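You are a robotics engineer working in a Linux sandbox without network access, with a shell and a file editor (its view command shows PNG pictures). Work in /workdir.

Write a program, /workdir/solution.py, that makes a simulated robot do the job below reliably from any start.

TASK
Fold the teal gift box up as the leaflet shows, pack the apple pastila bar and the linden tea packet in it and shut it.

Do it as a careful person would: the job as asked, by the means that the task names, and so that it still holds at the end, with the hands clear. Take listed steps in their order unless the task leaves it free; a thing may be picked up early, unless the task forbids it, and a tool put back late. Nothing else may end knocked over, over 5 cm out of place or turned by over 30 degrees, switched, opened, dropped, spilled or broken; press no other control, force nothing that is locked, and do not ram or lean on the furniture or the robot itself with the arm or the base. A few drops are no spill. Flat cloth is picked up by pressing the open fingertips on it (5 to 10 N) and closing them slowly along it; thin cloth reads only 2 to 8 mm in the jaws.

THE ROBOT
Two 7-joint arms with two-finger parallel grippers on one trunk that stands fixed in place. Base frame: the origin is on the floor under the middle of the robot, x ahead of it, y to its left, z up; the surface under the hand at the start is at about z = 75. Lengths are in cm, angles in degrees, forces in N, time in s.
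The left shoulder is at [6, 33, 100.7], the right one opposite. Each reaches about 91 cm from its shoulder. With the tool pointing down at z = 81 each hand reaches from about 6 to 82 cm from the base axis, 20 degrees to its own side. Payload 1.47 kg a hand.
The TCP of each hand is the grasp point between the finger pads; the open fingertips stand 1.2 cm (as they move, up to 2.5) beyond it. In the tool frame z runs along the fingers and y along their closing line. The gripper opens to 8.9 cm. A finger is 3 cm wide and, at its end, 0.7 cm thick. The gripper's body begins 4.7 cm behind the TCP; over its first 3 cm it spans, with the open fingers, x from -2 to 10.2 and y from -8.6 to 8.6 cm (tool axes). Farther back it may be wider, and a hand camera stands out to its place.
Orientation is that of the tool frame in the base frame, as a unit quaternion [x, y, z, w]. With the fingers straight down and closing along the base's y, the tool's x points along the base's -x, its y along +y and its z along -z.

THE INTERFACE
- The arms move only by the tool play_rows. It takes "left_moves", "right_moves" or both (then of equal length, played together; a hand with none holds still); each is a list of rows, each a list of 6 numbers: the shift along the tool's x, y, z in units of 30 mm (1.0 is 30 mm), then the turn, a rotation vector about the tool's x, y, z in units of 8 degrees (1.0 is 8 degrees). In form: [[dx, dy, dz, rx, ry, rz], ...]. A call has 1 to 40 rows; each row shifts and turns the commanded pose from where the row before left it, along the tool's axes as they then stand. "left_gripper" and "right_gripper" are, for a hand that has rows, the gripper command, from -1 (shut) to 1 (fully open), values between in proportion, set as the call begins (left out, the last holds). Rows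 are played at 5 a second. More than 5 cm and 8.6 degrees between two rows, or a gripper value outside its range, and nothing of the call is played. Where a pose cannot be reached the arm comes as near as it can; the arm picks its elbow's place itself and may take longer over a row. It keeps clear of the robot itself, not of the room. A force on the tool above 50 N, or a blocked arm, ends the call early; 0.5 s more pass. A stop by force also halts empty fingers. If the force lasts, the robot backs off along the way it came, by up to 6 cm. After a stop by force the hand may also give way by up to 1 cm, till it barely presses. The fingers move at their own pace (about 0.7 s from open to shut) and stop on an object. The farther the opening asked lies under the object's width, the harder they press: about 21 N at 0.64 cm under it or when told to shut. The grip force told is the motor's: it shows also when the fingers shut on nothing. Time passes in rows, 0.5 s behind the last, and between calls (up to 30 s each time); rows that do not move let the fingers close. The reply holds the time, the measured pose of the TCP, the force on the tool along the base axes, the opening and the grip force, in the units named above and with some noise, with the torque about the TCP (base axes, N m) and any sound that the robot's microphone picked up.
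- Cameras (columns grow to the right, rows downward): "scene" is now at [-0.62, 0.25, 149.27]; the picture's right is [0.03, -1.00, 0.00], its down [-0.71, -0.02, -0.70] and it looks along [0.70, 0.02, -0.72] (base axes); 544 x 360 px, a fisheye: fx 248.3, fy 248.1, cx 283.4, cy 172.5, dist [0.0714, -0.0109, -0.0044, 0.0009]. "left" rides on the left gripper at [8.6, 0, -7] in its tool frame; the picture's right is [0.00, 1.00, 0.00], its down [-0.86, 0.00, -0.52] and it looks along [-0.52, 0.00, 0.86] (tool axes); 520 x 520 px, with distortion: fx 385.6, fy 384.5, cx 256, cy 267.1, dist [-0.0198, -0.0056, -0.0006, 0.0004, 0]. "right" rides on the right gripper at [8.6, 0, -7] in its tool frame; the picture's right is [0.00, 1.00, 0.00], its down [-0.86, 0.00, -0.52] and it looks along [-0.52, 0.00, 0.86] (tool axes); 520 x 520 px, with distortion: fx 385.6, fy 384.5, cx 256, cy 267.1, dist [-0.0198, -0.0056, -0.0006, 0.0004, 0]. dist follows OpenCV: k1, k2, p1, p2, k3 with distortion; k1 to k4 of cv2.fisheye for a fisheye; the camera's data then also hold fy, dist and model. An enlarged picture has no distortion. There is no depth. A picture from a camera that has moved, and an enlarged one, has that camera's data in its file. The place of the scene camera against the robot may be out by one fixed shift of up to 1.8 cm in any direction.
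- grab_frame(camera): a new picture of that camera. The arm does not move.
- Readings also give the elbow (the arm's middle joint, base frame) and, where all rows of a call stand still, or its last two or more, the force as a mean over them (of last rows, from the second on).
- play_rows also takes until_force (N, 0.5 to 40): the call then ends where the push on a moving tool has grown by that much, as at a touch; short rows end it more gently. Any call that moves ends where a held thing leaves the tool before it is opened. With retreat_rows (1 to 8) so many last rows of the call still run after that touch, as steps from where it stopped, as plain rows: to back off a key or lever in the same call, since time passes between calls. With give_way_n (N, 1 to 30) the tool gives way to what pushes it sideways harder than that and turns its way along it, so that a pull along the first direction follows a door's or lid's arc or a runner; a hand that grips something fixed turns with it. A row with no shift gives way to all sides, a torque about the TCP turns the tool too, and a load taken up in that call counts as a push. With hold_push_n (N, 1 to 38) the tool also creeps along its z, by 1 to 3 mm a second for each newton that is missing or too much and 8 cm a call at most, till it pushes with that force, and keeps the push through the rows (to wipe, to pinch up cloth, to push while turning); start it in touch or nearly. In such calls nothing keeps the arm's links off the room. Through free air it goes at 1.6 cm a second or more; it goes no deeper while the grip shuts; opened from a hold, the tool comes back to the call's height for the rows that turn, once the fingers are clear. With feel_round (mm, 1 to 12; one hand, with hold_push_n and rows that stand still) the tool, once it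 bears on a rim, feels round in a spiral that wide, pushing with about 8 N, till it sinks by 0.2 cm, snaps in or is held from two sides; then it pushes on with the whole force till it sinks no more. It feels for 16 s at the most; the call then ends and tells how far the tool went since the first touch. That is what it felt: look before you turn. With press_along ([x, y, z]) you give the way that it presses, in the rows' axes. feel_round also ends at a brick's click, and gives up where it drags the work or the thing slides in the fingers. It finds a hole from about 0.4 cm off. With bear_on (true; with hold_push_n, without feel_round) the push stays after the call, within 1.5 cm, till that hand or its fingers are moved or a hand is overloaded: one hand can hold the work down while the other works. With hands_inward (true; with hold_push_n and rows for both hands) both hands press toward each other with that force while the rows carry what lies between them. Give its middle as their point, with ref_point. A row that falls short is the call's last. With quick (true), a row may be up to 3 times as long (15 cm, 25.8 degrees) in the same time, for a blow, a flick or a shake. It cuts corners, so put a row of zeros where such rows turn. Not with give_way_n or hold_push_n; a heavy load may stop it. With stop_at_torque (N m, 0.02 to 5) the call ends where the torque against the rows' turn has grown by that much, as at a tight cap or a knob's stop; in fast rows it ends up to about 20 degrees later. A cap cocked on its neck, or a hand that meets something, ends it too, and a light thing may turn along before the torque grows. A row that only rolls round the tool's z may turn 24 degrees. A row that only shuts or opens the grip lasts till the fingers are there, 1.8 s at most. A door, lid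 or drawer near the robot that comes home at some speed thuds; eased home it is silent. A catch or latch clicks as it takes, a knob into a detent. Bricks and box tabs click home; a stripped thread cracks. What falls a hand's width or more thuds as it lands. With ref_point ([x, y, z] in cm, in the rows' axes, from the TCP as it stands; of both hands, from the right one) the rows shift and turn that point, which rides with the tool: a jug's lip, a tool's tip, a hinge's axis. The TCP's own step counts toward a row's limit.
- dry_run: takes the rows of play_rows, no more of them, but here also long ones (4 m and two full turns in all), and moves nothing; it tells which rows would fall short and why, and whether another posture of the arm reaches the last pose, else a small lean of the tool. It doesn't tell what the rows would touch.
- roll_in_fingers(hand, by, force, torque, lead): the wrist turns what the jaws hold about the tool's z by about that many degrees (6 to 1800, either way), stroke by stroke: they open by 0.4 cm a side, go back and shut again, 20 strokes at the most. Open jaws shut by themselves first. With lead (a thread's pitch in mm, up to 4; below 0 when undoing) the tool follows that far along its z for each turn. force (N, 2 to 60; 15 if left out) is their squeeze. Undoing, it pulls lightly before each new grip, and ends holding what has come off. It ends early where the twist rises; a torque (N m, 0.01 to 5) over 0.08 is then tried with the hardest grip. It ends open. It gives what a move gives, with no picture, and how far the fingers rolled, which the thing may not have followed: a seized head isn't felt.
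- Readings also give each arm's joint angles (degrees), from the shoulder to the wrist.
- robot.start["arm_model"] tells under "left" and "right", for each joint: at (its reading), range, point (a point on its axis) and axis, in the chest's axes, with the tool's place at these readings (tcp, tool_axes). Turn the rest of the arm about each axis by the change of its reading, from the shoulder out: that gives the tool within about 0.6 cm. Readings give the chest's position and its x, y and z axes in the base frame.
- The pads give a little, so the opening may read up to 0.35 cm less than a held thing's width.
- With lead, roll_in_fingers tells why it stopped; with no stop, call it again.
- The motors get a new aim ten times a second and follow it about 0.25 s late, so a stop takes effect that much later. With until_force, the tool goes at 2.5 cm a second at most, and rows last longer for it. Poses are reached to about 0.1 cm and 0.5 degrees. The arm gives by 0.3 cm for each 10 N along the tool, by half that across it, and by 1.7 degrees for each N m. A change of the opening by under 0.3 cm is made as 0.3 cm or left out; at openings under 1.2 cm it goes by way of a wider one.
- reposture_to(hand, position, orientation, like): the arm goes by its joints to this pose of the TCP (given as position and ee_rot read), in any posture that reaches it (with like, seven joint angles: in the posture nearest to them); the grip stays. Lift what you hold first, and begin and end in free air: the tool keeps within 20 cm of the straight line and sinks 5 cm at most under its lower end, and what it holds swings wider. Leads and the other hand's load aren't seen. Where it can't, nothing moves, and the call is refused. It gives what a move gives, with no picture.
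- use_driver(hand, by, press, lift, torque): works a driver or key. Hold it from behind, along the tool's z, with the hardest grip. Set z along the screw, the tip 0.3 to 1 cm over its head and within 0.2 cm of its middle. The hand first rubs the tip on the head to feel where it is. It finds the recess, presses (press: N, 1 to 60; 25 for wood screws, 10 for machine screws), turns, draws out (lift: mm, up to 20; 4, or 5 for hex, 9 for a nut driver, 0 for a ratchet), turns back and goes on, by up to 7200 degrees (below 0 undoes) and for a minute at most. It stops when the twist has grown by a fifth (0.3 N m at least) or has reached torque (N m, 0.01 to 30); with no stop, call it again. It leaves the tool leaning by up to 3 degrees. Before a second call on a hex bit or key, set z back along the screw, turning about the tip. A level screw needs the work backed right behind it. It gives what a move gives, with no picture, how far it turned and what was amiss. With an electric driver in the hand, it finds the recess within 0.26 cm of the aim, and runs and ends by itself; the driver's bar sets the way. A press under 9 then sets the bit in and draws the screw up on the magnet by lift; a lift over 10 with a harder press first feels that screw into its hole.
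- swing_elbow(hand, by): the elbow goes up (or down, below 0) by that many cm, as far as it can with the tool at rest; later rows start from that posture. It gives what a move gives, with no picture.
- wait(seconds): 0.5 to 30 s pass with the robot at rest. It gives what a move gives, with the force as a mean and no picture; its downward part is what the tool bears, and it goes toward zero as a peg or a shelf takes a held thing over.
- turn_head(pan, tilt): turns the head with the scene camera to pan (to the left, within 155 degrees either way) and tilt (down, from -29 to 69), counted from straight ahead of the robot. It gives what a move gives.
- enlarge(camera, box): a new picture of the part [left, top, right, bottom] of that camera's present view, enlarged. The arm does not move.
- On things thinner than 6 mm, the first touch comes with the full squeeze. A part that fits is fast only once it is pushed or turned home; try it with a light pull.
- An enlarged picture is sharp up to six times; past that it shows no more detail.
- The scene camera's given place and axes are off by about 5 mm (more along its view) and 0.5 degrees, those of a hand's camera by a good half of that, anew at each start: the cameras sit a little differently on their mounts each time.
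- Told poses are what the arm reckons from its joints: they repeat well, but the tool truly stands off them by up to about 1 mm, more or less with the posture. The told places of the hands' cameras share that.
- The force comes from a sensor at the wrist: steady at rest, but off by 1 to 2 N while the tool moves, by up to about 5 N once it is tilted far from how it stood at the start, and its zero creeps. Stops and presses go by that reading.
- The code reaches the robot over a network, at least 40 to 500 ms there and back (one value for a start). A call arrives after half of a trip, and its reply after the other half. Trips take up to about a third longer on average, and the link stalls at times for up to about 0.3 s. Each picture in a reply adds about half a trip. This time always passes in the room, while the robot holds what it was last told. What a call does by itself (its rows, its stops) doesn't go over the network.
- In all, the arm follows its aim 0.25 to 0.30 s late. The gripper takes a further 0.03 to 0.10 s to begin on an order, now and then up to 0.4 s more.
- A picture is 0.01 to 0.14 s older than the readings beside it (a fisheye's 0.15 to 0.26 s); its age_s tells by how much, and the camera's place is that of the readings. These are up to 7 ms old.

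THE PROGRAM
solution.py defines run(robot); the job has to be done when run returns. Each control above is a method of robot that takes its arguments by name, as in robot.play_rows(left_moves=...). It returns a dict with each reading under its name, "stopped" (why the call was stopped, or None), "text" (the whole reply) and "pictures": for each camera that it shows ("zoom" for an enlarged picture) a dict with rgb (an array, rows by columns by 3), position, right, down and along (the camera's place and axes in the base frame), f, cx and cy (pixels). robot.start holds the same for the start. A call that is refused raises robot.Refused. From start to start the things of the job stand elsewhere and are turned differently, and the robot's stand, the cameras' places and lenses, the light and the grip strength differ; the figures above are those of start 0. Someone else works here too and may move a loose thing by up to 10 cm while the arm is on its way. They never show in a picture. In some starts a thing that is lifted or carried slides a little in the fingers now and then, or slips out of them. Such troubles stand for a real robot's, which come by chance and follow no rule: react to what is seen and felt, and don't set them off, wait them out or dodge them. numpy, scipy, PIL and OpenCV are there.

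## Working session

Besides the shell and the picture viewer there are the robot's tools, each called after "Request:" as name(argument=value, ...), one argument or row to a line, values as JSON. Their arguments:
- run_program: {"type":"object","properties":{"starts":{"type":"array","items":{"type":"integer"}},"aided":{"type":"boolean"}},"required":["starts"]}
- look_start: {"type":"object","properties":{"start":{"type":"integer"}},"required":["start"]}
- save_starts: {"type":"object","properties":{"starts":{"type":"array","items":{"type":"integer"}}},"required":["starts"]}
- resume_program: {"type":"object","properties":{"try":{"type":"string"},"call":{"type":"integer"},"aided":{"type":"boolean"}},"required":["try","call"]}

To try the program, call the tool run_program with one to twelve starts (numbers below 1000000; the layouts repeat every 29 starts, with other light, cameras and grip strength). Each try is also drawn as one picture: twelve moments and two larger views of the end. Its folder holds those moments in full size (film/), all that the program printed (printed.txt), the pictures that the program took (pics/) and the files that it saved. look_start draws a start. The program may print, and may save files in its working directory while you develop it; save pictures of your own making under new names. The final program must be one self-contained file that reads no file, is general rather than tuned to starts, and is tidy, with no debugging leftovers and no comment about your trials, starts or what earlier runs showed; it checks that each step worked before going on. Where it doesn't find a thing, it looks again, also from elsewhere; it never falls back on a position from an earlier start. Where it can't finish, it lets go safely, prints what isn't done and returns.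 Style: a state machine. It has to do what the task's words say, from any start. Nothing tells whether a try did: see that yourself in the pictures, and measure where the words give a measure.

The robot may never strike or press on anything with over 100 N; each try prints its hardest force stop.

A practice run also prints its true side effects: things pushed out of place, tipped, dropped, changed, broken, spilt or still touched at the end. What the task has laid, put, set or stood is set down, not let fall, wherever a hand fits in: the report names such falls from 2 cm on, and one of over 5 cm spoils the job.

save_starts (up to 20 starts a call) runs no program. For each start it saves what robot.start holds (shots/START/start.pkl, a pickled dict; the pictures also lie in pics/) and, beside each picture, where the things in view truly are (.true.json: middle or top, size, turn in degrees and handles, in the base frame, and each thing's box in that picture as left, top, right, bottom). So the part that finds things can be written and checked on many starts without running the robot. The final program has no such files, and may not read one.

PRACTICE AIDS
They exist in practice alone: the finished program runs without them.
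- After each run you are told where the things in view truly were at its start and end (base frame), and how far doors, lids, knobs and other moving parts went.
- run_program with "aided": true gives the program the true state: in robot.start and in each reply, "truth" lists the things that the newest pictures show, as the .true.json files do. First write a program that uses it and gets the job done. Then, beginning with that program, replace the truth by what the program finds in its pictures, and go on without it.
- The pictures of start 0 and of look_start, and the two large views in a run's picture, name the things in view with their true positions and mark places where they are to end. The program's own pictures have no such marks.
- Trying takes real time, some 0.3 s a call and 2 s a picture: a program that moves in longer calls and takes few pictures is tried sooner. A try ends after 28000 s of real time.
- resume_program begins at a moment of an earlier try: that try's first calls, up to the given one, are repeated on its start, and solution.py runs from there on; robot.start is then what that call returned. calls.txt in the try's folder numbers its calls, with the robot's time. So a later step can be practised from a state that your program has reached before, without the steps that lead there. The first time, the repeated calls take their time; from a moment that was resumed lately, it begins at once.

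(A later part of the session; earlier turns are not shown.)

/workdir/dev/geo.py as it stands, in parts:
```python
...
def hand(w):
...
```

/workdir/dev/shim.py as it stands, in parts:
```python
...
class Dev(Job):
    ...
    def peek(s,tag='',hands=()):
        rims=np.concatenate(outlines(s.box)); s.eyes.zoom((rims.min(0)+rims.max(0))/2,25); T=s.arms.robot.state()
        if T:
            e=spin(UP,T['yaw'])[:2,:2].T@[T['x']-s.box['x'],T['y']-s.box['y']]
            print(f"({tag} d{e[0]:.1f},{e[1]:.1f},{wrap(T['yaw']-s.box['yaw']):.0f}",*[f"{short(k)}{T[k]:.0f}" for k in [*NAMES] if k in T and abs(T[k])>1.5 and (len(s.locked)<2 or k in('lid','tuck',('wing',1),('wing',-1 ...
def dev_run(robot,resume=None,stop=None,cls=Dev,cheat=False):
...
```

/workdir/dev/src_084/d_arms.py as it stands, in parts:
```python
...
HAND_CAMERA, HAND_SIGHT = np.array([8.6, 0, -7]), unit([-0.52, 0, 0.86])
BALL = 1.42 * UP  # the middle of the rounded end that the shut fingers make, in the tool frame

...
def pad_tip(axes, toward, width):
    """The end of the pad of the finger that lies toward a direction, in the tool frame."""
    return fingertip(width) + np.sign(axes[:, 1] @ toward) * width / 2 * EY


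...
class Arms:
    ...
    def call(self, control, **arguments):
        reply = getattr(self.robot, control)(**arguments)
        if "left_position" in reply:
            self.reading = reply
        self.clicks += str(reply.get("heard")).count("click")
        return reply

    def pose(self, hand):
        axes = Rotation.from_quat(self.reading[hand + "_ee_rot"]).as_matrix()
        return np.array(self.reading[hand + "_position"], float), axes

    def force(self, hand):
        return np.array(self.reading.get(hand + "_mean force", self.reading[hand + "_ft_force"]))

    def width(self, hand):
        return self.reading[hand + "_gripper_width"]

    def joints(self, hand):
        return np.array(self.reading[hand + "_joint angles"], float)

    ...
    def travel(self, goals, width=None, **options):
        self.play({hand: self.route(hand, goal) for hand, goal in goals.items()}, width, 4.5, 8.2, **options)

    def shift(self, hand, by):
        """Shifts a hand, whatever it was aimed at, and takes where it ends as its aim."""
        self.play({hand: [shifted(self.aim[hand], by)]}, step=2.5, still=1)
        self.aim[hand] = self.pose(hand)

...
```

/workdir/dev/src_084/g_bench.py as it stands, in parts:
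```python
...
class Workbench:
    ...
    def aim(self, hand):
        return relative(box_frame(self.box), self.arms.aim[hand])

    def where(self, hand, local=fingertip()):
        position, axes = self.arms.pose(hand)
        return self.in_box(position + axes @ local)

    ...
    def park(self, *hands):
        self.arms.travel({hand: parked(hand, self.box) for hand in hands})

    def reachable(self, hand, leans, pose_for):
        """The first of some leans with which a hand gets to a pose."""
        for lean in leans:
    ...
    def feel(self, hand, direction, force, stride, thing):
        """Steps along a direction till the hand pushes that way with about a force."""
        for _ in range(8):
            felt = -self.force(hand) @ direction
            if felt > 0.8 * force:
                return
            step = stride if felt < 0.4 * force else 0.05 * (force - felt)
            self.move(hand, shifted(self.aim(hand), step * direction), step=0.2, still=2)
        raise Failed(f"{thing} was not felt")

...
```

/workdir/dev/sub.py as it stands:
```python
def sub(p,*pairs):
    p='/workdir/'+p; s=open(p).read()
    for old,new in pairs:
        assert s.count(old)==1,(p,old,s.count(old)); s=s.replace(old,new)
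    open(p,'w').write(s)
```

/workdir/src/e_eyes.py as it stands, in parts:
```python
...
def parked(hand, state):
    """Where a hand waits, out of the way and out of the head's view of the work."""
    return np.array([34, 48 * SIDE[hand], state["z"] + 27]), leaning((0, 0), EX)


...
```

```bash
cd /workdir; ls runs/084_start11 | head -50; sed -n 275,340p runs/084_start11/calls.txt | cut -c1-260
```

```text
calls.txt
extra.pkl
film
film.png
job_000_survey.pkl
job_015_make_room.pkl
job_031_raise_front.pkl
job_064_crease_front.pkl
job_072_raise_back.pkl
job_092_crease_back.pkl
job_102_fold_ears.pkl
job_134_fold_ears.pkl
job_156_lock_sides.pkl
job_193_lock_sides.pkl
job_225_pack.pkl
job_245_pack.pkl
job_257_recover.pkl
job_258_pack.pkl
job_280_crease_wings.pkl
job_307_recover.pkl
job_308_crease_wings.pkl
job_325_recover.pkl
job_326_crease_wings.pkl
job_332_recover.pkl
job_333_crease_wings.pkl
looks.pkl
main.py
pics
printed.txt
solution.py
275 532.5 s play_rows
276 534.1 s play_rows
277 536.1 s play_rows
278 536.1 s grab_frame
279 539.6 s play_rows
280 539.7 s enlarge
281 539.9 s enlarge
282 543.5 s play_rows
283 543.5 s enlarge
284 547.1 s play_rows
285 548.9 s play_rows
286 552.3 s play_rows
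287 552.4 s enlarge
288 555.9 s play_rows
289 557.7 s play_rows
290 561.8 s play_rows
291 564.0 s play_rows
292 565.6 s play_rows
293 567.0 s play_rows
294 569.6 s play_rows
295 571.1 s play_rows
296 574.7 s play_rows
297 576.1 s play_rows
298 577.9 s play_rows
299 579.4 s play_rows
300 581.2 s play_rows
301 583.8 s play_rows
302 584.8 s play_rows
303 588.0 s play_rows
304 589.9 s play_rows
305 591.5 s play_rows
306 592.9 s play_rows
307 596.3 s play_rows
308 596.4 s enlarge
309 597.9 s enlarge
310 601.4 s play_rows
311 601.4 s enlarge
312 605.0 s play_rows
313 606.8 s play_rows
314 610.0 s play_rows
315 611.6 s play_rows
316 615.2 s play_rows
317 616.7 s play_rows
318 618.5 s play_rows
319 619.7 s play_rows
320 621.3 s play_rows
321 622.1 s play_rows
322 624.2 s play_rows
323 625.9 s play_rows
324 627.3 s play_rows
325 630.5 s play_rows
326 630.6 s enlarge
327 632.3 s enlarge
328 633.8 s play_rows
329 633.9 s enlarge
330 634.8 s play_rows
331 636.4 s play_rows
332 637.2 s play_rows
333 637.3 s enlarge
334 639.1 s enlarge
335 640.6 s play_rows
336 640.7 s enlarge
337 641.6 s play_rows
338 643.9 s play_rows
339 644.7 s play_rows
```

View /workdir/runs/084_start11/film.png

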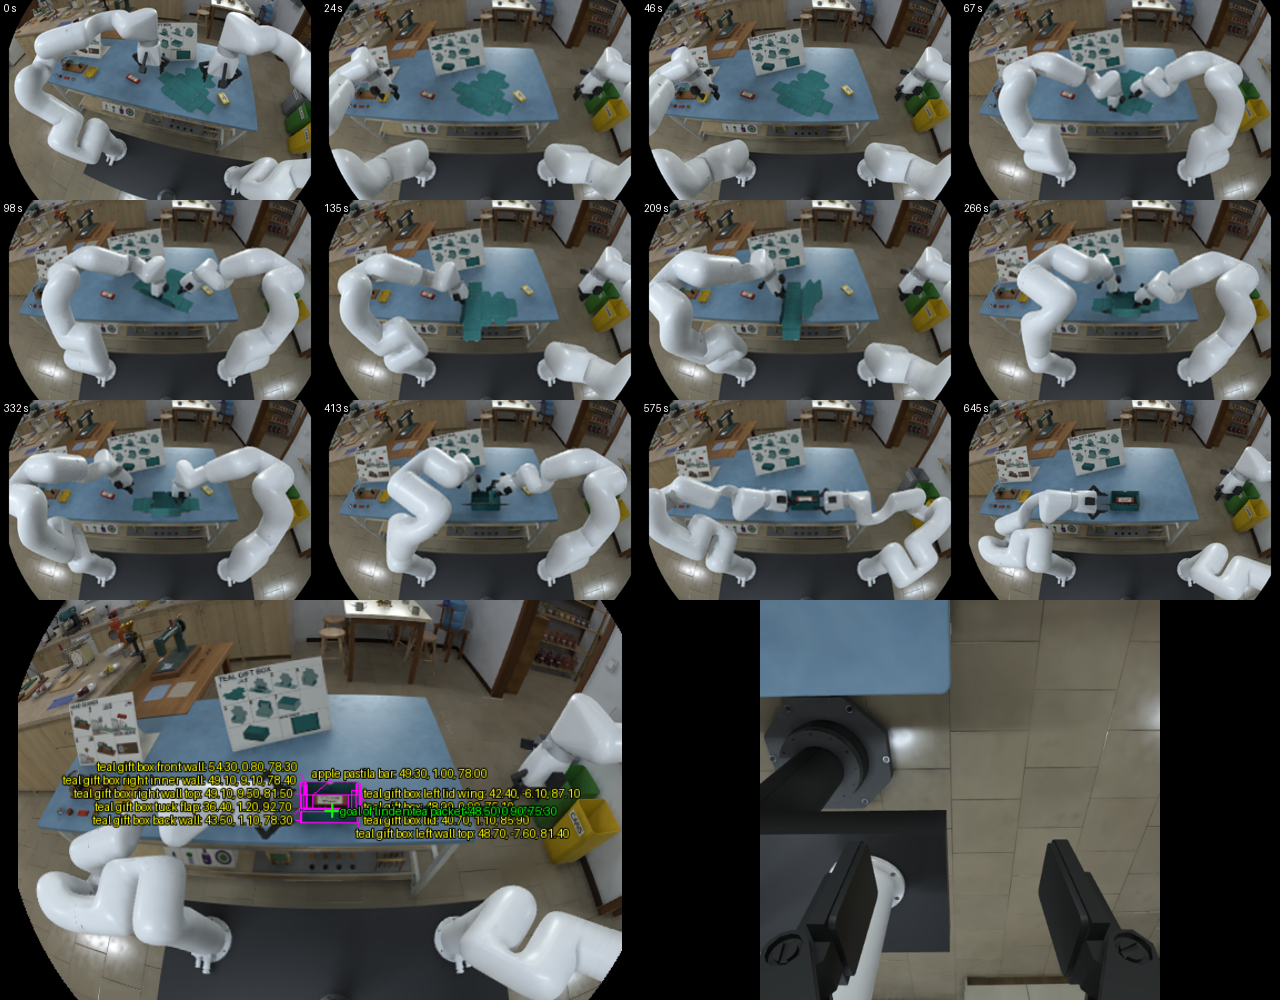

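```bash
cd /workdir && cat > dev/post.py <<'E'
import sys,glob,pickle; sys.path.insert(0,'/workdir/dev')
from shim import *
class U(pickle.Unpickler):
    def find_class(s,m,n): return globals()[n] if n in('Arms','Eyes','Chain','View','Packet') else super().find_class(m,n)
def load(p):
    st,n,d=U(open(p,'rb')).load(); j=Job.__new__(Job); j.__dict__=d; return st,n,j
if __name__=='__main__':
    for pat in sys.argv[1:]:
        for p in sorted(glob.glob('/workdir/runs/'+pat)):
            st,n,j=load(p); r=j.arms.reading
            print(p[14:],'box %.1f %.1f %.0f'%(j.box['x'],j.box['y'],j.box['yaw']),'lid %.0f'%j.lid,'L',j.arms.joints(LEFT).round(0),np.round(r['left_elbow']),'R',j.arms.joints(RIGHT).round(0),np.round(r['right_elbow']))
E
python dev/post.py '084_*/job_*crease_wings*' '084_*/job_*shut_lid*' '084_start11/job_3*recover*'; python - <<'E'
import sys; sys.path.insert(0,'/workdir/dev')
from post import *
st,n,j=load(glob.glob('/workdir/runs/084_start11/job_280*')[0])
c=j.arms.chains[LEFT]; print(c.range); print(c.points); print(c.at)
E
```

```text
Traceback (most recent call last):
  File "/workdir/dev/post.py", line 10, in <module>
    st,n,j=load(p); r=j.arms.reading
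           ~~~~^^^
  File "/workdir/dev/post.py", line 6, in load
    st,n,d=U(open(p,'rb')).load(); j=Job.__new__(Job); j.__dict__=d; return st,n,j
           ~~~~~~~~~~~~~~~~~~~~^^
  File "/workdir/dev/post.py", line 4, in find_class
    def find_class(s,m,n): return globals()[n] if n in('Arms','Eyes','Chain','View','Packet') else super().find_class(m,n)
                                                                                                   ~~~~~~~~~~~~~~~~~~^^^^^
AttributeError: Can't get attribute 'Refused' on <module '__main__' from '/workdir/dev/post.py'>
Traceback (most recent call last):
  File "<stdin>", line 3, in <module>
  File "/workdir/dev/post.py", line 6, in load
    st,n,d=U(open(p,'rb')).load(); j=Job.__new__(Job); j.__dict__=d; return st,n,j
           ~~~~~~~~~~~~~~~~~~~~^^
  File "/workdir/dev/post.py", line 4, in find_class
    def find_class(s,m,n): return globals()[n] if n in('Arms','Eyes','Chain','View','Packet') else super().find_class(m,n)
                                                                                                   ~~~~~~~~~~~~~~~~~~^^^^^
AttributeError: Can't get attribute 'Refused' on <module '__main__' from '<stdin>'>
```

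```bash
cd /workdir && sed -i "s/def find_class(s,m,n): return globals()\[n\] if n in('Arms','Eyes','Chain','View','Packet')/def find_class(s,m,n): return Exception if n=='Refused' else globals()[n] if n in('Arms','Eyes','Chain','View','Packet')/" dev/post.py
python dev/post.py '084_*/job_*crease_wings*' '084_*/job_*shut_lid*' '084_start11/job_3*recover*'; python - <<'E'
import sys; sys.path.insert(0,'/workdir/dev')
from post import *
st,n,j=load(glob.glob('/workdir/runs/084_start11/job_280*')[0])
c=j.arms.chains[LEFT]; print(c.range); print(c.points); print(c.at)
E
```

```text
084_start0/job_266_crease_wings.pkl box 48.9 -0.1 90 lid 61 L [ 54. -66. -50. 132. -45. 100.  19.] [ -6.  56. 116.] R [-129.   64.  131.  133.  -43.   98.   17.] [ -7. -55. 117.]
084_start1/job_275_crease_wings.pkl box 49.5 -1.0 91 lid 60 L [ 55. -68. -49. 132. -46. 102.  21.] [ -6.  57. 115.] R [-120.   74.  130.  132.  -49.  106.   24.] [ -4. -59. 112.]
084_start11/job_280_crease_wings.pkl box 49.3 0.7 90 lid 62 L [-117.   77.  132.  132.  -51.  109.   26.] [ -3.  60. 111.] R [ 27. -46. -40. 136. -28.  83.   0.] [ -9. -44. 124.]
084_start11/job_308_crease_wings.pkl box 49.3 0.9 90 lid 59 L [-103.   90.  135.  129.  -58.  124.   36.] [  3.  62. 104.] R [ 38. -53. -46. 134. -35.  88.   8.] [ -8. -49. 121.]
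084_start11/job_326_crease_wings.pkl box 48.9 1.0 89 lid 54 L [-98.  93.  97. 168. -91.  42. 149.] [  7.  63. 100.] R [ 40. -54. -46. 134. -36.  90.   9.] [ -8. -50. 121.]
084_start11/job_333_crease_wings.pkl box 48.9 1.0 89 lid 54 L [-98.  93.  97. 168. -91.  42. 149.] [  7.  63. 100.] R [ 40. -54. -46. 134. -36.  90.   9.] [ -8. -50. 121.]
084_start15/job_289_crease_wings.pkl box 49.0 0.5 88 lid 58 L [  3. -36. -24. 137. -14.  77. -14.] [ -7.  36. 127.] R [ -0. -35. -22. 137. -13.  76. -16.] [ -7. -35. 128.]
084_start17/job_276_crease_wings.pkl box 49.5 0.3 91 lid 59 L [ 44. -58. -48. 134. -39.  92.  12.] [ -8.  52. 119.] R [-18. -32.  -8. 138.  -4.  74. -24.] [ -5. -30. 128.]
084_start2/job_279_crease_wings.pkl box 49.5 -0.1 89 lid 56 L [ 19. -41. -35. 137. -23.  80.  -5.] [ -8.  41. 126.] R [-13. -32. -12. 137.  -6.  74. -22.] [ -5. -31. 128.]
084_start3/job_316_crease_wings.pkl box 49.7 0.3 89 lid 57 L [ -3. -34. -20. 137. -11.  76. -17.] [ -6.  34. 128.] R [ 36. -50. -45. 135. -33.  86.   5.] [ -8. -48. 122.]
084_start4/job_277_crease_wings.pkl box 48.6 0.1 90 lid 64 L [ 24. -43. -39. 135. -25.  82.  -2.] [ -8.  43. 125.] R [-13. -33. -12. 137.  -7.  75. -21.] [ -5. -31. 128.]
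084_start5/job_306_crease_wings.pkl box 49.1 -0.4 92 lid 61 L [ 64. -78. -49. 131. -52. 110.  27.] [ -3.  60. 110.] R [-121.   72.  130.  132.  -48.  105.   23.] [ -4. -58. 113.]
084_start7/job_278_crease_wings.pkl box 49.6 0.1 90 lid 61 L [ 42. -56. -47. 134. -37.  91.  11.] [ -8.  51. 120.] R [-38. -33.   8. 137.   4.  75. -32.] [ -3. -25. 128.]
084_start0/job_301_shut_lid.pkl box 49.4 0.1 90 lid 115 L [ 118.  -60. -103.  133.   12.   34.  103.] [ 23.  54. 114.] R [-105.   30.   91.  154.   58.   43.    8.] [  7. -49. 126.]
084_start1/job_310_shut_lid.pkl box 49.4 -0.9 91 lid 115 L [ 118.  -65. -103.  133.    4.   30.  110.] [ 23.  54. 112.] R [-112.   93.   76.  152.  -47.   41.   80.] [ -0. -62.  98.]
084_start15/job_324_shut_lid.pkl box 48.4 0.3 87 lid 115 L [ 36.  23. -31. 124.  76.  83.  63.] [ 20.  26. 126.] R [ 24.  -5. -38. 158.  80.  65.  -6.] [  9. -35. 130.]
084_start17/job_311_shut_lid.pkl box 49.8 0.1 89 lid 115 L [ 121.  -54. -106.  130.   22.   38.   95.] [ 23.  51. 117.] R [-11.   0.  -4. 153.  79.  69.  -5.] [ 11. -34. 130.]
084_start2/job_314_shut_lid.pkl box 49.4 -0.2 87 lid 114 L [ 131.  -39. -117.  127.   43.   48.   81.] [ 23.  45. 122.] R [ -2.  -2. -13. 156.  81.  68.  -9.] [ 10. -34. 130.]
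084_start3/job_351_shut_lid.pkl box 49.6 0.3 88 lid 114 L [ 22.  21. -16. 123.  74.  78.  64.] [ 21.  28. 126.] R [ 71. -67. -98. 163.  -3.  20.  47.] [  2. -61. 111.]
084_start4/job_312_shut_lid.pkl box 48.3 0.0 89 lid 113 L [ 129.  -36. -115.  130.   47.   47.   78.] [ 22.  45. 123.] R [ -7.  -1.  -8. 153.  76.  70.   1.] [ 11. -34. 130.]
084_start5/job_341_shut_lid.pkl box 49.3 -0.4 91 lid 115 L [ 114.  -77. -101.  134.  -18.   32.  125.] [ 23.  57. 106.] R [-110.   87.   77.  154.  -41.   36.   80.] [  1. -62. 101.]
084_start7/job_313_shut_lid.pkl box 49.9 0.1 89 lid 115 L [ 122.  -53. -107.  130.   25.   38.   94.] [ 23.  51. 117.] R [-39.   1.  24. 151.  77.  69.  -2.] [ 11. -34. 130.]
084_start11/job_307_recover.pkl box 49.5 0.8 90 lid 62 L [-103.   90.  135.  129.  -58.  124.   36.] [  3.  62. 104.] R [ 38. -53. -46. 134. -35.  88.   8.] [ -8. -49. 121.]
084_start11/job_325_recover.pkl box 49.2 0.9 90 lid 59 L [-98.  93.  97. 168. -91.  42. 149.] [  7.  63. 100.] R [ 40. -54. -46. 134. -36.  90.   9.] [ -8. -50. 121.]
084_start11/job_332_recover.pkl box 48.9 1.0 89 lid 54 L [-98.  93.  97. 168. -91.  42. 149.] [  7.  63. 100.] R [ 40. -54. -46. 134. -36.  90.   9.] [ -8. -50. 121.]
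[[-175.  175.]
 [-116.  118.]
 [-175.  175.]
 [  -3.  181.]
 [-175.  175.]
 [ -95.  178.]
 [-175.  175.]]
[[  6.    33.01 100.71]
 [  6.    33.01 100.71]
 [  4.07  49.98 124.52]
 [  8.37  47.7  126.49]
 [ 35.89  25.96 128.14]
 [ 35.89  25.96 128.14]
 [ 41.36  20.68 118.44]]
[  83.52  -35.66  -49.81  124.59  -26.83   81.28 -136.03]
```

```bash
cd /workdir && python dev/post.py '082_*/job_*crease_wings*' '084_*/job_*raise_front*' | cut -c1-170; sed -n 31,62p runs/084_start3/calls.txt | tr '\n' ';'; echo; ls runs/084_start3/pics | head -40 | tr '\n' ' '; echo; sed -n 42,70p runs/084_start5/calls.txt | tr '\n' ';'; cat dev/ov.py
```

```text
082_start10/job_284_crease_wings.pkl box 48.7 0.7 89 lid 68 L [-27. -12.  41. 129.  35.  65.  34.] [  5.  29. 130.] R [ 93. -29. -67. 132.  -5.  54.  68.] [ 11. -45. 127.
082_start11/job_273_crease_wings.pkl box 49.2 0.5 90 lid 67 L [-22. -10.  36. 128.  33.  64.  34.] [  6.  30. 130.] R [ 82. -20. -59. 131.   7.  54.  59.] [  9. -41. 129.
082_start11/job_300_crease_wings.pkl box 48.1 0.1 90 lid 59 L [-28. -32.  -0. 138.   0.  74. -28.] [ -4.  28. 128.] R [ 36. -51. -45. 135. -34.  87.   6.] [ -8. -48. 122.
082_start12/job_276_crease_wings.pkl box 54.2 0.6 89 lid 66 L [  5.   1.   9. 119.  26.  63.  38.] [ 12.  32. 130.] R [109. -14. -88. 121.  11.  57.  53.] [ 13. -38. 129.
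082_start13/job_285_crease_wings.pkl box 55.0 -0.3 90 lid 65 L [115. -42. -85. 118. -22.  60.  76.] [ 19.  48. 123.] R [-24.   3.  39. 118.  24.  62.  41.] [ 12. -32. 130
082_start14/job_285_crease_wings.pkl box 49.3 0.9 88 lid 60 L [ -5.  -8.  20. 127.  29.  63.  36.] [  7.  31. 130.] R [100. -39. -72. 131. -18.  55.  79.] [ 14. -49. 124.
082_start16/job_294_crease_wings.pkl box 49.5 -0.6 92 lid 63 L [ 88. -23. -64. 131.   3.  54.  62.] [ 10.  42. 129.] R [  1.  -8.  14. 128.  28.  62.  37.] [  7. -32. 130
082_start18/job_301_crease_wings.pkl box 54.6 -0.6 90 lid 67 L [ -2.   1.  18. 119.  26.  61.  41.] [ 12.  32. 130.] R [ 78.   4. -65. 118.  30.  64.  35.] [ 12. -30. 130
082_start18/job_332_crease_wings.pkl box 54.5 0.1 90 lid 67 L [-20. -32.  -7. 137.  -4.  75. -25.] [ -5.  30. 128.] R [  90.   49. -136.  135.   31.   86.  -60.] [  9. -1
082_start19/job_286_crease_wings.pkl box 55.0 0.8 87 lid 67 L [ 124.  -12. -106.  116.   14.   60.   46.] [ 14.  36. 129.] R [ 45.   1. -28. 119.  27.  60.  43.] [ 11. -3
082_start6/job_272_crease_wings.pkl box 49.7 0.0 91 lid 67 L [  9.  -8.   8. 129.  28.  60.  40.] [  7.  32. 130.] R [ 79. -16. -58. 130.  12.  56.  52.] [  9. -39. 130.]
082_start7/job_299_crease_wings.pkl box 49.7 0.4 90 lid 65 L [ 93. -27. -69. 130.  -3.  55.  64.] [ 12.  44. 128.] R [-30. -10.  45. 127.  34.  64.  35.] [  6. -29. 130.]
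082_start7/job_330_crease_wings.pkl box 48.0 0.1 90 lid 58 L [ 43. -57. -48. 134. -38.  91.  11.] [ -8.  51. 119.] R [-60. -36.  25. 137.  15.  76. -43.] [  1. -20. 127.]
082_start8/job_273_crease_wings.pkl box 49.6 -0.3 91 lid 66 L [ 62. -12. -42. 130.  18.  57.  49.] [  8.  36. 130.] R [ 37.  -8. -20. 128.  24.  60.  41.] [  8. -34. 130.
082_start8/job_289_crease_wings.pkl box 49.4 1.1 96 lid 60 L [ 21. -42. -37. 136. -24.  81.  -4.] [ -8.  42. 125.] R [ 11. -38. -31. 136. -18.  78. -10.] [ -8. -38. 127.]
082_start8/job_305_crease_wings.pkl box 48.6 -2.5 95 lid 57 L [ 23. -43. -38. 136. -25.  81.  -3.] [ -8.  42. 125.] R [ 13. -39. -32. 136. -20.  79.  -8.] [ -8. -39. 126.
082_start9/job_274_crease_wings.pkl box 49.1 0.8 89 lid 66 L [ 84. -21. -63. 130.   6.  56.  56.] [ 10.  42. 129.] R [-53. -23.  64. 128.  47.  72.  27.] [  4. -23. 129.]
084_start0/job_031_raise_front.pkl box 55.7 19.0 294 lid 0 L [ -9. -33. -15. 137.  -8.  75. -20.] [ -6.  33. 128.] R [-30. -32.   2. 137.   1.  74. -29.] [ -3. -27. 128.]
084_start1/job_042_raise_front.pkl box 52.2 -4.1 334 lid 0 L [ -2. -34. -21. 137. -12.  76. -16.] [ -6.  34. 128.] R [-150.   47.  138.  136.  -30.   84.    2.] [ -8. -45
084_start11/job_031_raise_front.pkl box 54.6 3.8 241 lid 0 L [-22. -32.  -5. 137.  -2.  74. -26.] [ -4.  29. 128.] R [-14. -32. -12. 137.  -6.  75. -22.] [ -5. -31. 128.]
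084_start15/job_042_raise_front.pkl box 59.0 17.3 245 lid 0 L [-22. -32.  -5. 137.  -3.  75. -25.] [ -4.  29. 128.] R [-35. -32.   6. 137.   3.  75. -31.] [ -3. -26. 128.
084_start17/job_042_raise_front.pkl box 52.0 -4.0 11 lid 0 L [ -9. -33. -15. 137.  -8.  75. -20.] [ -6.  32. 128.] R [-25. -31.  -2. 137.  -1.  74. -27.] [ -4. -29. 129.]
084_start2/job_031_raise_front.pkl box 60.7 -0.2 202 lid 0 L [-12. -33. -13. 137.  -7.  75. -21.] [ -5.  32. 128.] R [-30. -32.   1. 137.   1.  74. -29.] [ -3. -28. 128.]
084_start3/job_031_raise_front.pkl box 54.1 4.1 235 lid 0 L [-22. -32.  -5. 137.  -3.  74. -26.] [ -4.  29. 128.] R [-18. -31.  -8. 136.  -4.  75. -24.] [ -4. -30. 128.]
084_start3/job_066_raise_front.pkl box 55.5 3.9 234 lid 0 L [-17. -32.  -8. 137.  -5.  75. -23.] [ -5.  30. 128.] R [-18. -32.  -8. 137.  -4.  75. -24.] [ -5. -30. 128.]
084_start4/job_042_raise_front.pkl box 58.6 4.3 286 lid 0 L [-25. -32.  -2. 137.  -1.  74. -27.] [ -4.  28. 128.] R [ -1. -34. -21. 137. -12.  76. -16.] [ -7. -35. 128.]
084_start5/job_042_raise_front.pkl box 49.0 -1.5 292 lid 0 L [ 13. -38. -32. 136. -19.  78.  -9.] [ -7.  39. 127.] R [-24. -32.  -3. 137.  -2.  75. -27.] [ -4. -29. 128.]
084_start5/job_073_raise_front.pkl box 51.2 -0.3 294 lid 0 L [ 14. -39. -33. 137. -20.  79.  -8.] [ -8.  39. 126.] R [-18. -32.  -8. 138.  -4.  74. -24.] [ -5. -30. 128.]
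084_start7/job_042_raise_front.pkl box 56.2 -5.5 307 lid 0 L [-11. -32. -13. 137.  -8.  75. -20.] [ -5.  32. 128.] R [-27. -31.  -1. 137.  -1.  75. -28.] [ -4. -28. 128.]
31 46.4 s grab_frame;32 46.6 s enlarge;33 50.7 s play_rows;34 50.7 s enlarge;35 52.2 s play_rows;36 54.2 s play_rows;37 54.3 s enlarge;38 58.3 s play_rows;39 60.5 s play_rows;40 61.8 s play_rows;41 63.0 s play_rows;42 64.2 s play_rows;43 65.6 s play_rows;44 67.0 s play_rows;45 68.4 s play_rows;46 70.4 s play_rows;47 72.0 s play_rows;48 73.4 s play_rows;49 76.4 s play_rows;50 77.8 s play_rows;51 79.0 s play_rows;52 82.0 s play_rows;53 83.0 s play_rows;54 84.6 s play_rows;55 86.2 s play_rows;56 87.9 s play_rows;57 91.5 s play_rows;58 92.9 s play_rows;59 94.6 s play_rows;60 96.4 s play_rows;61 99.3 s play_rows;62 99.4 s enlarge;
000_left.json 000_left.png 000_right.json 000_right.png 000_scene.json 000_scene.png 005_scene.json 005_scene.png 006_zoom.json 006_zoom.png 007_zoom.json 007_zoom.png 009_left.json 009_left.png 012_left.json 012_left.png 014_left.json 014_left.png 017_zoom.json 017_zoom.png 018_scene.json 018_scene.png 019_zoom.json 019_zoom.png 020_zoom.json 020_zoom.png 021_scene.json 021_scene.png 023_right.json 023_right.png 036_zoom.json 036_zoom.png 037_scene.json 037_scene.png 038_zoom.json 038_zoom.png 040_zoom.json 040_zoom.png 044_zoom.json 044_zoom.png 
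42 75.6 s play_rows;43 75.7 s enlarge;44 79.0 s play_rows;45 79.0 s enlarge;46 80.6 s play_rows;47 82.7 s play_rows;48 82.8 s enlarge;49 87.0 s play_rows;50 89.3 s play_rows;51 90.5 s play_rows;52 91.8 s play_rows;53 93.2 s play_rows;54 94.7 s play_rows;55 96.2 s play_rows;56 97.6 s play_rows;57 99.6 s play_rows;58 101.3 s play_rows;59 102.7 s play_rows;60 104.2 s play_rows;61 105.7 s play_rows;62 107.3 s play_rows;63 109.4 s play_rows;64 112.2 s play_rows;65 114.3 s play_rows;66 116.0 s play_rows;67 117.8 s play_rows;68 121.0 s play_rows;69 121.1 s enlarge;70 121.5 s enlarge;import sys,json,glob,time; sys.path.insert(0,'/workdir/dev')
from shim import *
def overlay(v,st,S=1.5):
    e=Edges(v,st).search(.4); im=cv2.resize(np.uint8(v.rgb[...,::-1]),None,fx=S,fy=S,interpolation=cv2.INTER_CUBIC)
    for p,f,g,u in zip(e.pixels,e.found,e.gap,e.unhidden):
        cv2.circle(im,tuple(int(round((c+.5)*S-.5)) for c in p),2,(0,255,0) if f and abs(g)<.2*e.scale else (0,0,255) if u else (255,0,255),-1)
    return im
def looks(run): return {l[0]:l for l in pickle.load(open(glob.glob(f'/workdir/runs/{run}/looks.pkl')[0],'rb'))}
def sheet(ims,cols=3,size=500):
    ims=[cv2.resize(i,(size,size),interpolation=cv2.INTER_AREA) for i in ims]; ims+=[np.zeros_like(ims[0])]*(-len(ims)%cols)
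    cv2.imwrite('/workdir/pics/m.png',np.vstack([np.hstack(ims[i:i+cols]) for i in range(0,len(ims),cols)]))
if __name__=='__main__':
    ims=[]
    for a in sys.argv[1:]:
        run,ns=a.split(':'); L=looks(run)
        for n in ns.split(','): l=L[int(n)]; ims.append(overlay(View(l[1]),l[4]))
    sheet(ims,min(3,len(ims)))
```

```bash
cd /workdir && cat > solution.py <<'E'
import sys; sys.path.insert(0,'/workdir/dev')
from shim import *
class D(Dev):
    def move(s,hand,*way,**o):
        try: return super().move(hand,*way,**o)
        finally: print(f'\n {s.arms.robot.n} {hand[0]} tip',s.where(hand,pad_tip(s.aim(hand)[1],-EY,6)).round(2),'F',s.force(hand).round(0),'H',s.force(s.helper).round(0),s.where(s.helper).round(2),'w',s.arms.width(hand),end=' ')
    def feel(s,*a):
        try: super().feel(*a)
        finally: s.peek()
    def hold_down(s,*a):
        super().hold_down(*a); print('hold',s.force(s.helper).round(0),s.aim(s.helper)[1].round(2).tolist())
def run(robot):
    y=robot.start['left_joint angles'][0]
    dev_run(robot,resume='084_start5/job_042*' if y>0 else '084_start3/job_031*',stop='crease_front',cls=D)
E
```

```text
(no output)
```

Request:
resume_program(
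  try="runs/084_start5",
  call=42,
  aided=true,
)

```text
start 5: the program ran to its end; ended at 134 s after 36 calls; force stops 0; side effects: gift front is still touched; picture: runs/085_start5/film.png
truly, at the start (base frame, cm): teal gift box middle [49.0, -1.4, 75.1], turned -69.0 degrees; apple pastila bar middle [53.2, 32.0, 75.9], turned -88.0 degrees; teal gift box inside top [49.4, -1.3, 75.3], turned -69.0 degrees; linden tea packet middle [51.8, -35.9, 75.9], turned 99.0 degrees; teal gift box right front ear middle [45.1, -14.6, 75.1], turned to -0.0 degrees (shut 90.0, open 0.0); teal gift box right inner wall middle [55.9, -19.0, 75.1], turned to 0.0 degrees (shut 90.0, open 0.0); teal gift box right wall top middle [54.7, -15.8, 75.1], turned to 0.0 degrees (shut 90.0, open 0.0); teal gift box right outer wall middle [53.4, -12.6, 75.1], turned to -0.0 degrees (shut 90.0, open 0.0); teal gift box left inner wall middle [42.1, 16.2, 75.1], turned to 0.0 degrees (shut 90.0, open 0.0); teal gift box left wall top middle [43.3, 13.0, 75.1], turned to 0.0 degrees (shut 90.0, open 0.0); teal gift box left outer wall middle [44.6, 9.8, 75.1], turned to -0.0 degrees (shut 90.0, open 0.0); teal gift box front wall middle [41.1, -4.5, 75.1], turned to 0.0 degrees (shut 90.0, open 0.0); teal gift box left back ear middle [52.9, 11.8, 75.1], turned to 0.0 degrees (shut 90.0, open 0.0); teal gift box left front ear middle [37.2, 5.7, 75.1], turned to -0.0 degrees (shut 90.0, open 0.0); teal gift box right back ear middle [60.8, -8.4, 75.1], turned to 0.0 degrees (shut 90.0, open 0.0); teal gift box left lid wing middle [61.1, 14.1, 75.1], turned to 0.0 degrees (shut 90.0, open 0.0)
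truly, at the end (base frame, cm): teal gift box middle [50.1, -1.5, 75.2], turned -67.0 degrees; apple pastila bar middle [60.9, 31.7, 75.9], turned -88.0 degrees; teal gift box inside top [50.4, -1.3, 75.4], turned -67.0 degrees; linden tea packet middle [59.1, -38.9, 75.9], turned 99.0 degrees; teal gift box front wall middle [45.1, -3.6, 78.4], turned to 89.0 degrees (shut 90.0, open 0.0); teal gift box left front ear middle [40.9, 6.5, 78.3], turned to 0.0 degrees (shut 90.0, open 0.0); teal gift box left outer wall middle [45.5, 9.6, 75.2], turned to 0.1 degrees (shut 90.0, open 0.0); teal gift box right front ear middle [49.3, -13.6, 78.3], turned to 0.0 degrees (shut 90.0, open 0.0); teal gift box left wall top middle [44.1, 12.8, 75.2], turned to -0.0 degrees (shut 90.0, open 0.0); teal gift box back wall middle [58.0, 1.8, 75.2], turned to 0.6 degrees (shut 90.0, open 0.0); teal gift box right outer wall middle [54.7, -12.6, 75.2], turned to 0.0 degrees (shut 90.0, open 0.0); teal gift box left back ear middle [53.7, 11.8, 75.2], turned to 0.0 degrees (shut 90.0, open 0.0); teal gift box left inner wall middle [42.8, 16.0, 75.2], turned to 0.0 degrees (shut 90.0, open 0.0); teal gift box right wall top middle [56.0, -15.8, 75.2], turned to 0.0 degrees (shut 90.0, open 0.0); teal gift box right back ear middle [62.0, -8.3, 75.2], turned to 0.0 degrees (shut 90.0, open 0.0); teal gift box right inner wall middle [57.3, -19.0, 75.2], turned to 0.0 degrees (shut 90.0, open 0.0)
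truly, parts that move: teal gift box right front ear turns from 90 (shut) to 0 (open) degrees: -0 at the start, -0 to -0 on the way, 0 at the end; teal gift box right inner wall turns from 90 (shut) to 0 (open) degrees: 0 at the start, 0 to 0 on the way, 0 at the end; teal gift box right wall top turns from 90 (shut) to 0 (open) degrees: 0 at the start, 0 to 0 on the way, 0 at the end; teal gift box right outer wall turns from 90 (shut) to 0 (open) degrees: -0 at the start, -0 to 0.1 on the way, 0 at the end; teal gift box left inner wall turns from 90 (shut) to 0 (open) degrees: 0 at the start, 0 to 0 on the way, 0 at the end; teal gift box left wall top turns from 90 (shut) to 0 (open) degrees: 0 at the start, 0 to 0 on the way, -0 at the end; teal gift box left outer wall turns from 90 (shut) to 0 (open) degrees: -0 at the start, -0 to 0.1 on the way, 0.1 at the end; teal gift box front wall turns from 90 (shut) to 0 (open) degrees: 0 at the start, 0 to 89 on the way, 89 at the end

#42 raise_front F0 B0 L0: 
 46 l tip [-3.56  1.49  3.17] F [-0.  0.  0.] H [-0.  0.  0.] [-5.99  1.41  1.39] w 0.0 hold [-7. -6. 23.] [[0.12, 0.86, 0.5], [0.98, -0.01, -0.21], [-0.18, 0.52, -0.84]]

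 50 r tip [ -2.52 -12.92   0.38] F [-0.  0.  0.] H [-9. -8. 35.] [-5.95  1.44  0.63] w 5.89 
 51 r tip [ -2.52 -12.86   0.22] F [-0. -0.  0.] H [-9. -8. 35.] [-5.95  1.44  0.63] w 5.89 
 52 r tip [ -2.51 -12.86   0.14] F [ 1. -0.  3.] H [-9. -8. 34.] [-5.95  1.45  0.63] w 5.93 ( d-0.0,0.0,-0 ) 
 54 r tip [ -2.55 -12.63   0.12] F [ 1. -3.  5.] H [-9. -8. 34.] [-5.94  1.45  0.62] w 6.0 
 55 r tip [ -2.61 -12.17   0.13] F [ 0. -3.  6.] H [-9. -7. 34.] [-5.9   1.43  0.62] w 6.0 
 56 r tip [ -2.63 -11.82   0.14] F [ 0. -4.  7.] H [-9. -7. 34.] [-5.89  1.44  0.63] w 6.04 
 57 r tip [ -2.63 -11.52   0.09] F [ 1. -6.  7.] H [-9. -7. 34.] [-5.89  1.43  0.63] w 6.08 
 58 r tip [ -2.57 -11.29   0.07] F [ 1. -9.  8.] H [-8. -6. 34.] [-5.84  1.61  0.63] w 6.23 
 59 r tip [ -2.58 -10.97   0.03] F [  2. -13.  10.] H [-7. -3. 33.] [-5.83  1.79  0.61] w 6.35 
 60 r tip [ -2.6  -10.88   0.01] F [  3. -17.  12.] H [-7. -2. 33.] [-5.83  1.8   0.61] w 6.5 ( d0.1,0.5,0 ) 
 62 r tip [ -2.45 -10.51   1.18] F [  2. -12.  -0.] H [-6.  0. 33.] [-5.83  2.13  0.59] w 6.27 
 63 r tip [ -2.38 -10.35   1.21] F [  2. -13.   0.] H [-6.  1. 34.] [-5.8   2.23  0.6 ] w 6.27 ( d0.2,1.0,1 F10 ) 
 65 r tip [-2.42 -9.75  2.79] F [  4. -15.   3.] H [-7.  1. 35.] [-5.8   2.23  0.6 ] w 6.35 ( d0.2,1.0,1 F26 ) 
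 67 r tip [-2.41 -8.49  4.52] F [  4. -14.   9.] H [-6.  2. 34.] [-5.8   2.25  0.6 ] w 6.38 
 68 r tip [ -2.55 -13.03   4.71] F [-0. -0.  0.] H [-6.  2. 35.] [-5.79  2.25  0.6 ] w 5.97 <69 a0.89 moved1.2> 
 71 r tip [ -2.65 -13.74   1.1 ] F [ 1. -0.  2.] H [-6.  2. 34.] [-6.01  1.29  0.6 ] w 3.5 
 72 r tip [-2.7  -7.4   5.75] F [-0. -3.  2.] H [-5.  2. 35.] [-6.    1.29  0.6 ] w 3.57 
 73 r tip [-2.72 -7.37  4.37] F [ 0. -3.  2.] H [-5.  2. 35.] [-6.    1.29  0.6 ] w 3.53 
 74 r tip [-2.71 -8.48  4.22] F [-3.  4. -0.] H [-5.  2. 35.] [-5.99  1.29  0.6 ] w 0.3 
#78 crease_front F90 B0 L0: real 190s
```

Request:
resume_program(
  try="runs/084_start3",
  call=31,
  aided=true,
)

```text
start 3: the program ran to its end; ended at 105 s after 36 calls; force stops 0; side effects: gift front is still touched; picture: runs/086_start3/film.png
truly, at the start (base frame, cm): teal gift box middle [54.1, 4.0, 75.1], turned -125.0 degrees; apple pastila bar middle [58.9, 39.7, 75.9], turned 145.0 degrees; teal gift box inside top [54.5, 3.8, 75.3], turned -125.0 degrees; linden tea packet middle [57.8, -24.5, 75.9], turned -124.0 degrees; teal gift box right wall top middle [45.2, -8.6, 75.1], turned to 0.0 degrees (shut 90.0, open 0.0); teal gift box right inner wall middle [43.2, -11.4, 75.1], turned to 0.0 degrees (shut 90.0, open 0.0); teal gift box right outer wall middle [47.2, -5.8, 75.1], turned to -0.0 degrees (shut 90.0, open 0.0); teal gift box right back ear middle [54.7, -9.7, 75.1], turned to 0.0 degrees (shut 90.0, open 0.0); teal gift box right front ear middle [41.0, 0.0, 75.1], turned to -0.0 degrees (shut 90.0, open 0.0); teal gift box left front ear middle [53.6, 17.8, 75.1], turned to -0.0 degrees (shut 90.0, open 0.0); teal gift box front wall middle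 [47.2, 9.0, 75.1], turned to 0.0 degrees (shut 90.0, open 0.0); teal gift box right lid wing middle [62.2, -13.9, 75.1], turned to 0.0 degrees (shut 90.0, open 0.0); teal gift box back wall middle [61.1, -0.9, 75.1], turned to -0.0 degrees (shut 90.0, open 0.0); teal gift box left outer wall middle [61.1, 13.8, 75.1], turned to -0.0 degrees (shut 90.0, open 0.0); teal gift box left wall top middle [63.1, 16.7, 75.1], turned to 0.0 degrees (shut 90.0, open 0.0); teal gift box lid middle [68.0, -5.8, 75.1], turned to -0.0 degrees (shut 90.0, open 0.0)
truly, at the end (base frame, cm): teal gift box middle [55.3, 3.8, 75.2], turned -126.0 degrees; apple pastila bar middle [58.9, 39.7, 75.9], turned 145.0 degrees; teal gift box inside top [55.7, 3.6, 75.3], turned -126.0 degrees; linden tea packet middle [61.1, -27.9, 75.9], turned -124.0 degrees; teal gift box front wall middle [51.0, 7.1, 78.3], turned to 88.8 degrees (shut 90.0, open 0.0); teal gift box right front ear middle [44.5, -1.7, 78.2], turned to 0.0 degrees (shut 90.0, open 0.0); teal gift box right outer wall middle [48.2, -5.8, 75.2], turned to 0.1 degrees (shut 90.0, open 0.0); teal gift box left front ear middle [57.4, 15.8, 78.2], turned to 0.0 degrees (shut 90.0, open 0.0); teal gift box right wall top middle [46.2, -8.6, 75.2], turned to -0.0 degrees (shut 90.0, open 0.0); teal gift box back wall middle [62.3, -1.2, 75.2], turned to 0.4 degrees (shut 90.0, open 0.0); teal gift box left outer wall middle [62.5, 13.5, 75.2], turned to 0.1 degrees (shut 90.0, open 0.0); teal gift box right back ear middle [55.7, -9.9, 75.2], turned to 0.0 degrees (shut 90.0, open 0.0); teal gift box right inner wall middle [44.2, -11.4, 75.2], turned to 0.0 degrees (shut 90.0, open 0.0); teal gift box left wall top middle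 [64.5, 16.3, 75.2], turned to 0.0 degrees (shut 90.0, open 0.0); teal gift box left back ear middle [68.6, 7.6, 75.2], turned to 0.1 degrees (shut 90.0, open 0.0); teal gift box left inner wall middle [66.5, 19.1, 75.2], turned to 0.0 degrees (shut 90.0, open 0.0)
truly, parts that move: teal gift box right wall top turns from 90 (shut) to 0 (open) degrees: 0 at the start, 0 to 0 on the way, -0 at the end; teal gift box right inner wall turns from 90 (shut) to 0 (open) degrees: 0 at the start, 0 to 0 on the way, 0 at the end; teal gift box right outer wall turns from 90 (shut) to 0 (open) degrees: -0 at the start, -0 to 0.1 on the way, 0.1 at the end; teal gift box right back ear turns from 90 (shut) to 0 (open) degrees: 0 at the start, 0 to 0 on the way, 0 at the end; teal gift box right front ear turns from 90 (shut) to 0 (open) degrees: -0 at the start, -0 to -0 on the way, 0 at the end; teal gift box left front ear turns from 90 (shut) to 0 (open) degrees: -0 at the start, -0 to -0 on the way, 0 at the end; teal gift box front wall turns from 90 (shut) to 0 (open) degrees: 0 at the start, 0 to 89.8 on the way, 88.8 at the end; teal gift box right lid wing turns from 90 (shut) to 0 (open) degrees: 0 at the start, 0 to 0 on the way, 0 at the end

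#31 raise_front F0 B0 L0: 
 35 r tip [3.69 1.52 2.93] F [-0. -0.  0.] H [-0. -0.  0.] [6.13 1.46 1.15] w 0.0 hold [ 9. -4. 25.] [[-0.12, 0.86, -0.5], [0.98, 0.01, -0.2], [-0.17, -0.51, -0.84]]

 39 l tip [  2.56 -12.41   0.36] F [-0.  0.  0.] H [10. -5. 34.] [6.13 1.38 0.6 ] w 6.01 
 40 l tip [  2.51 -12.48   0.28] F [-0.  0. -0.] H [10. -5. 34.] [6.12 1.39 0.6 ] w 6.01 
 41 l tip [  2.46 -12.45   0.14] F [-1.  0.  1.] H [10. -5. 34.] [6.12 1.39 0.6 ] w 6.01 
 42 l tip [  2.47 -12.46   0.1 ] F [-1. -1.  7.] H [10. -5. 34.] [6.11 1.39 0.6 ] w 6.08 ( d-0.1,0.1,0 ) 
 44 l tip [  2.48 -12.27   0.09] F [-2. -5.  9.] H [10. -5. 34.] [6.11 1.39 0.6 ] w 6.16 
 45 l tip [  2.52 -11.84   0.07] F [-1. -4.  9.] H [10. -5. 33.] [6.11 1.42 0.59] w 6.16 
 46 l tip [  2.56 -11.5    0.06] F [-1. -6.  8.] H [ 9. -5. 33.] [6.1  1.43 0.59] w 6.16 
 47 l tip [  2.55 -11.41   0.05] F [ -1. -11.  11.] H [11. -5. 35.] [6.09 1.45 0.59] w 6.28 
 48 l tip [  2.5  -11.12   0.03] F [ -2. -14.  11.] H [ 8. -3. 33.] [6.03 1.67 0.6 ] w 6.36 
 49 l tip [  2.48 -10.99   0.  ] F [ -3. -18.  13.] H [ 8. -2. 33.] [6.01 1.71 0.6 ] w 6.47 ( d-0.2,0.4,0 ) 
 51 l tip [  2.36 -10.68   1.1 ] F [ -3. -11.  -1.] H [ 6. -0. 34.] [5.91 1.98 0.58] w 6.24 
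 52 l tip [  2.28 -10.53   1.06] F [ -4. -13.   0.] H [ 7.  0. 34.] [5.92 2.07 0.57] w 6.28 ( d-0.3,0.9,-1 F9 ) 
 54 l tip [ 2.32 -9.95  2.67] F [ -5. -16.   3.] H [ 7.  1. 35.] [5.91 2.09 0.57] w 6.36 ( d-0.3,0.9,-0 F25 ) 
 56 l tip [ 2.32 -8.63  4.5 ] F [ -4. -15.  10.] H [ 6.  1. 35.] [5.91 2.11 0.57] w 6.36 
 57 l tip [  2.45 -12.64   4.87] F [-0.  0. -0.] H [ 7.  1. 35.] [5.9  2.12 0.57] w 6.01 <58 a0.97 moved1.0> 
 60 l tip [  2.53 -13.3    1.22] F [-0.  0.  0.] H [ 7.  1. 36.] [6.17 1.28 0.57] w 3.52 
 61 l tip [ 2.54 -6.98  5.86] F [-1. -3. -0.] H [ 6.  1. 35.] [6.16 1.27 0.57] w 3.56 
 62 l tip [ 2.59 -7.01  4.55] F [ 0. -2. -0.] H [ 6.  1. 35.] [6.15 1.28 0.57] w 3.56 
 63 l tip [ 2.58 -8.4   4.49] F [ 1. -1. -1.] H [ 6.  1. 35.] [6.14 1.27 0.57] w 0.33 
#67 crease_front F90 B0 L0: real 178s
```

```bash
cd /workdir && grep -n "parked(" src/*.py && python - <<'E'
import sys; sys.path.insert(0,'dev')
from sub import sub
sub('src/d_arms.py',("""BALL = 1.42 * UP""","""UPRIGHT = [0, -35, 0, 135, 0, 75, 0]  # joint angles with the elbow high over the shoulder
BALL = 1.42 * UP"""),
("""    def shift(self, hand, by):""","""    def raise_elbow(self, hand):
        self.call("swing_elbow", hand=hand, by=30)

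    def straighten(self, hand):
        \"\"\"Brings an arm in free air back to its upright posture, in which it has the most room.\"\"\"
        if abs(self.joints(hand)[0]) > 40:
            self.raise_elbow(hand)
        if abs(self.joints(hand)[0]) > 40:
            self.call("reposture_to", hand=hand, position=self.reading[hand + "_position"],
                      orientation=self.reading[hand + "_ee_rot"], like=UPRIGHT)
            self.aim[hand] = self.pose(hand)

    def shift(self, hand, by):"""))
sub('src/g_bench.py',("""        self.arms.travel({hand: parked(hand, self.box) for hand in hands})
""","""        self.arms.travel({hand: parked(hand, self.box) for hand in hands})
        for hand in hands:
            self.arms.straighten(hand)
"""),("""        for _ in range(8):
            felt =""","""        for _ in range(12):
            felt ="""))
E
cat > solution.py <<'E'
import sys; sys.path.insert(0,'/workdir/dev')
from shim import *
class D(Dev):
    def js(s,t): print('\n',t,s.arms.robot.n,*[f"{h[0]} {s.arms.joints(h).round(0)} {np.round(s.arms.reading[h+'_elbow'])} {s.arms.pose(h)[0].round(1)}" for h in SIDE],end=' ')
    def crease_wings(s):
        s.js('before')
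        for h in SIDE:
            s.arms.raise_elbow(h); s.js('swung'); print(s.arms.robot.last['text'][:200])
            try: s.arms.straighten(h); s.js('straight'); print(s.arms.robot.last['text'][:200])
            except Exception as e: print('refused',e)
        return super().crease_wings()
    def take_card(s,*a): super().take_card(*a); s.js('card')
    def crease_wing(s,*a): super().crease_wing(*a); s.js('wing')
    def unpinch(s,*a): super().unpinch(*a); s.js('unpinch')
    def release(s,*a): super().release(*a); s.js('release')
    def park(s,*a): super().park(*a); s.js('park')
def run(robot):
    dev_run(robot,resume='084_start11/job_280*',cls=D)
E
```

```text
src/e_eyes.py:11:def parked(hand, state):
src/e_eyes.py:97:        self.arms.travel({hand: parked(hand, self.box)})
src/e_eyes.py:155:            self.arms.travel({hand: parked(hand, self.box)})
src/g_bench.py:69:        self.arms.travel({hand: parked(hand, self.box) for hand in hands})
src/g_bench.py:189:                if np.linalg.norm(self.arms.aim[hand][0] - parked(hand, self.box)[0]) > 3:
src/h_job.py:103:        self.arms.travel({hand: parked(hand, self.box) for hand in SIDE}, FULL_WIDTH)
```

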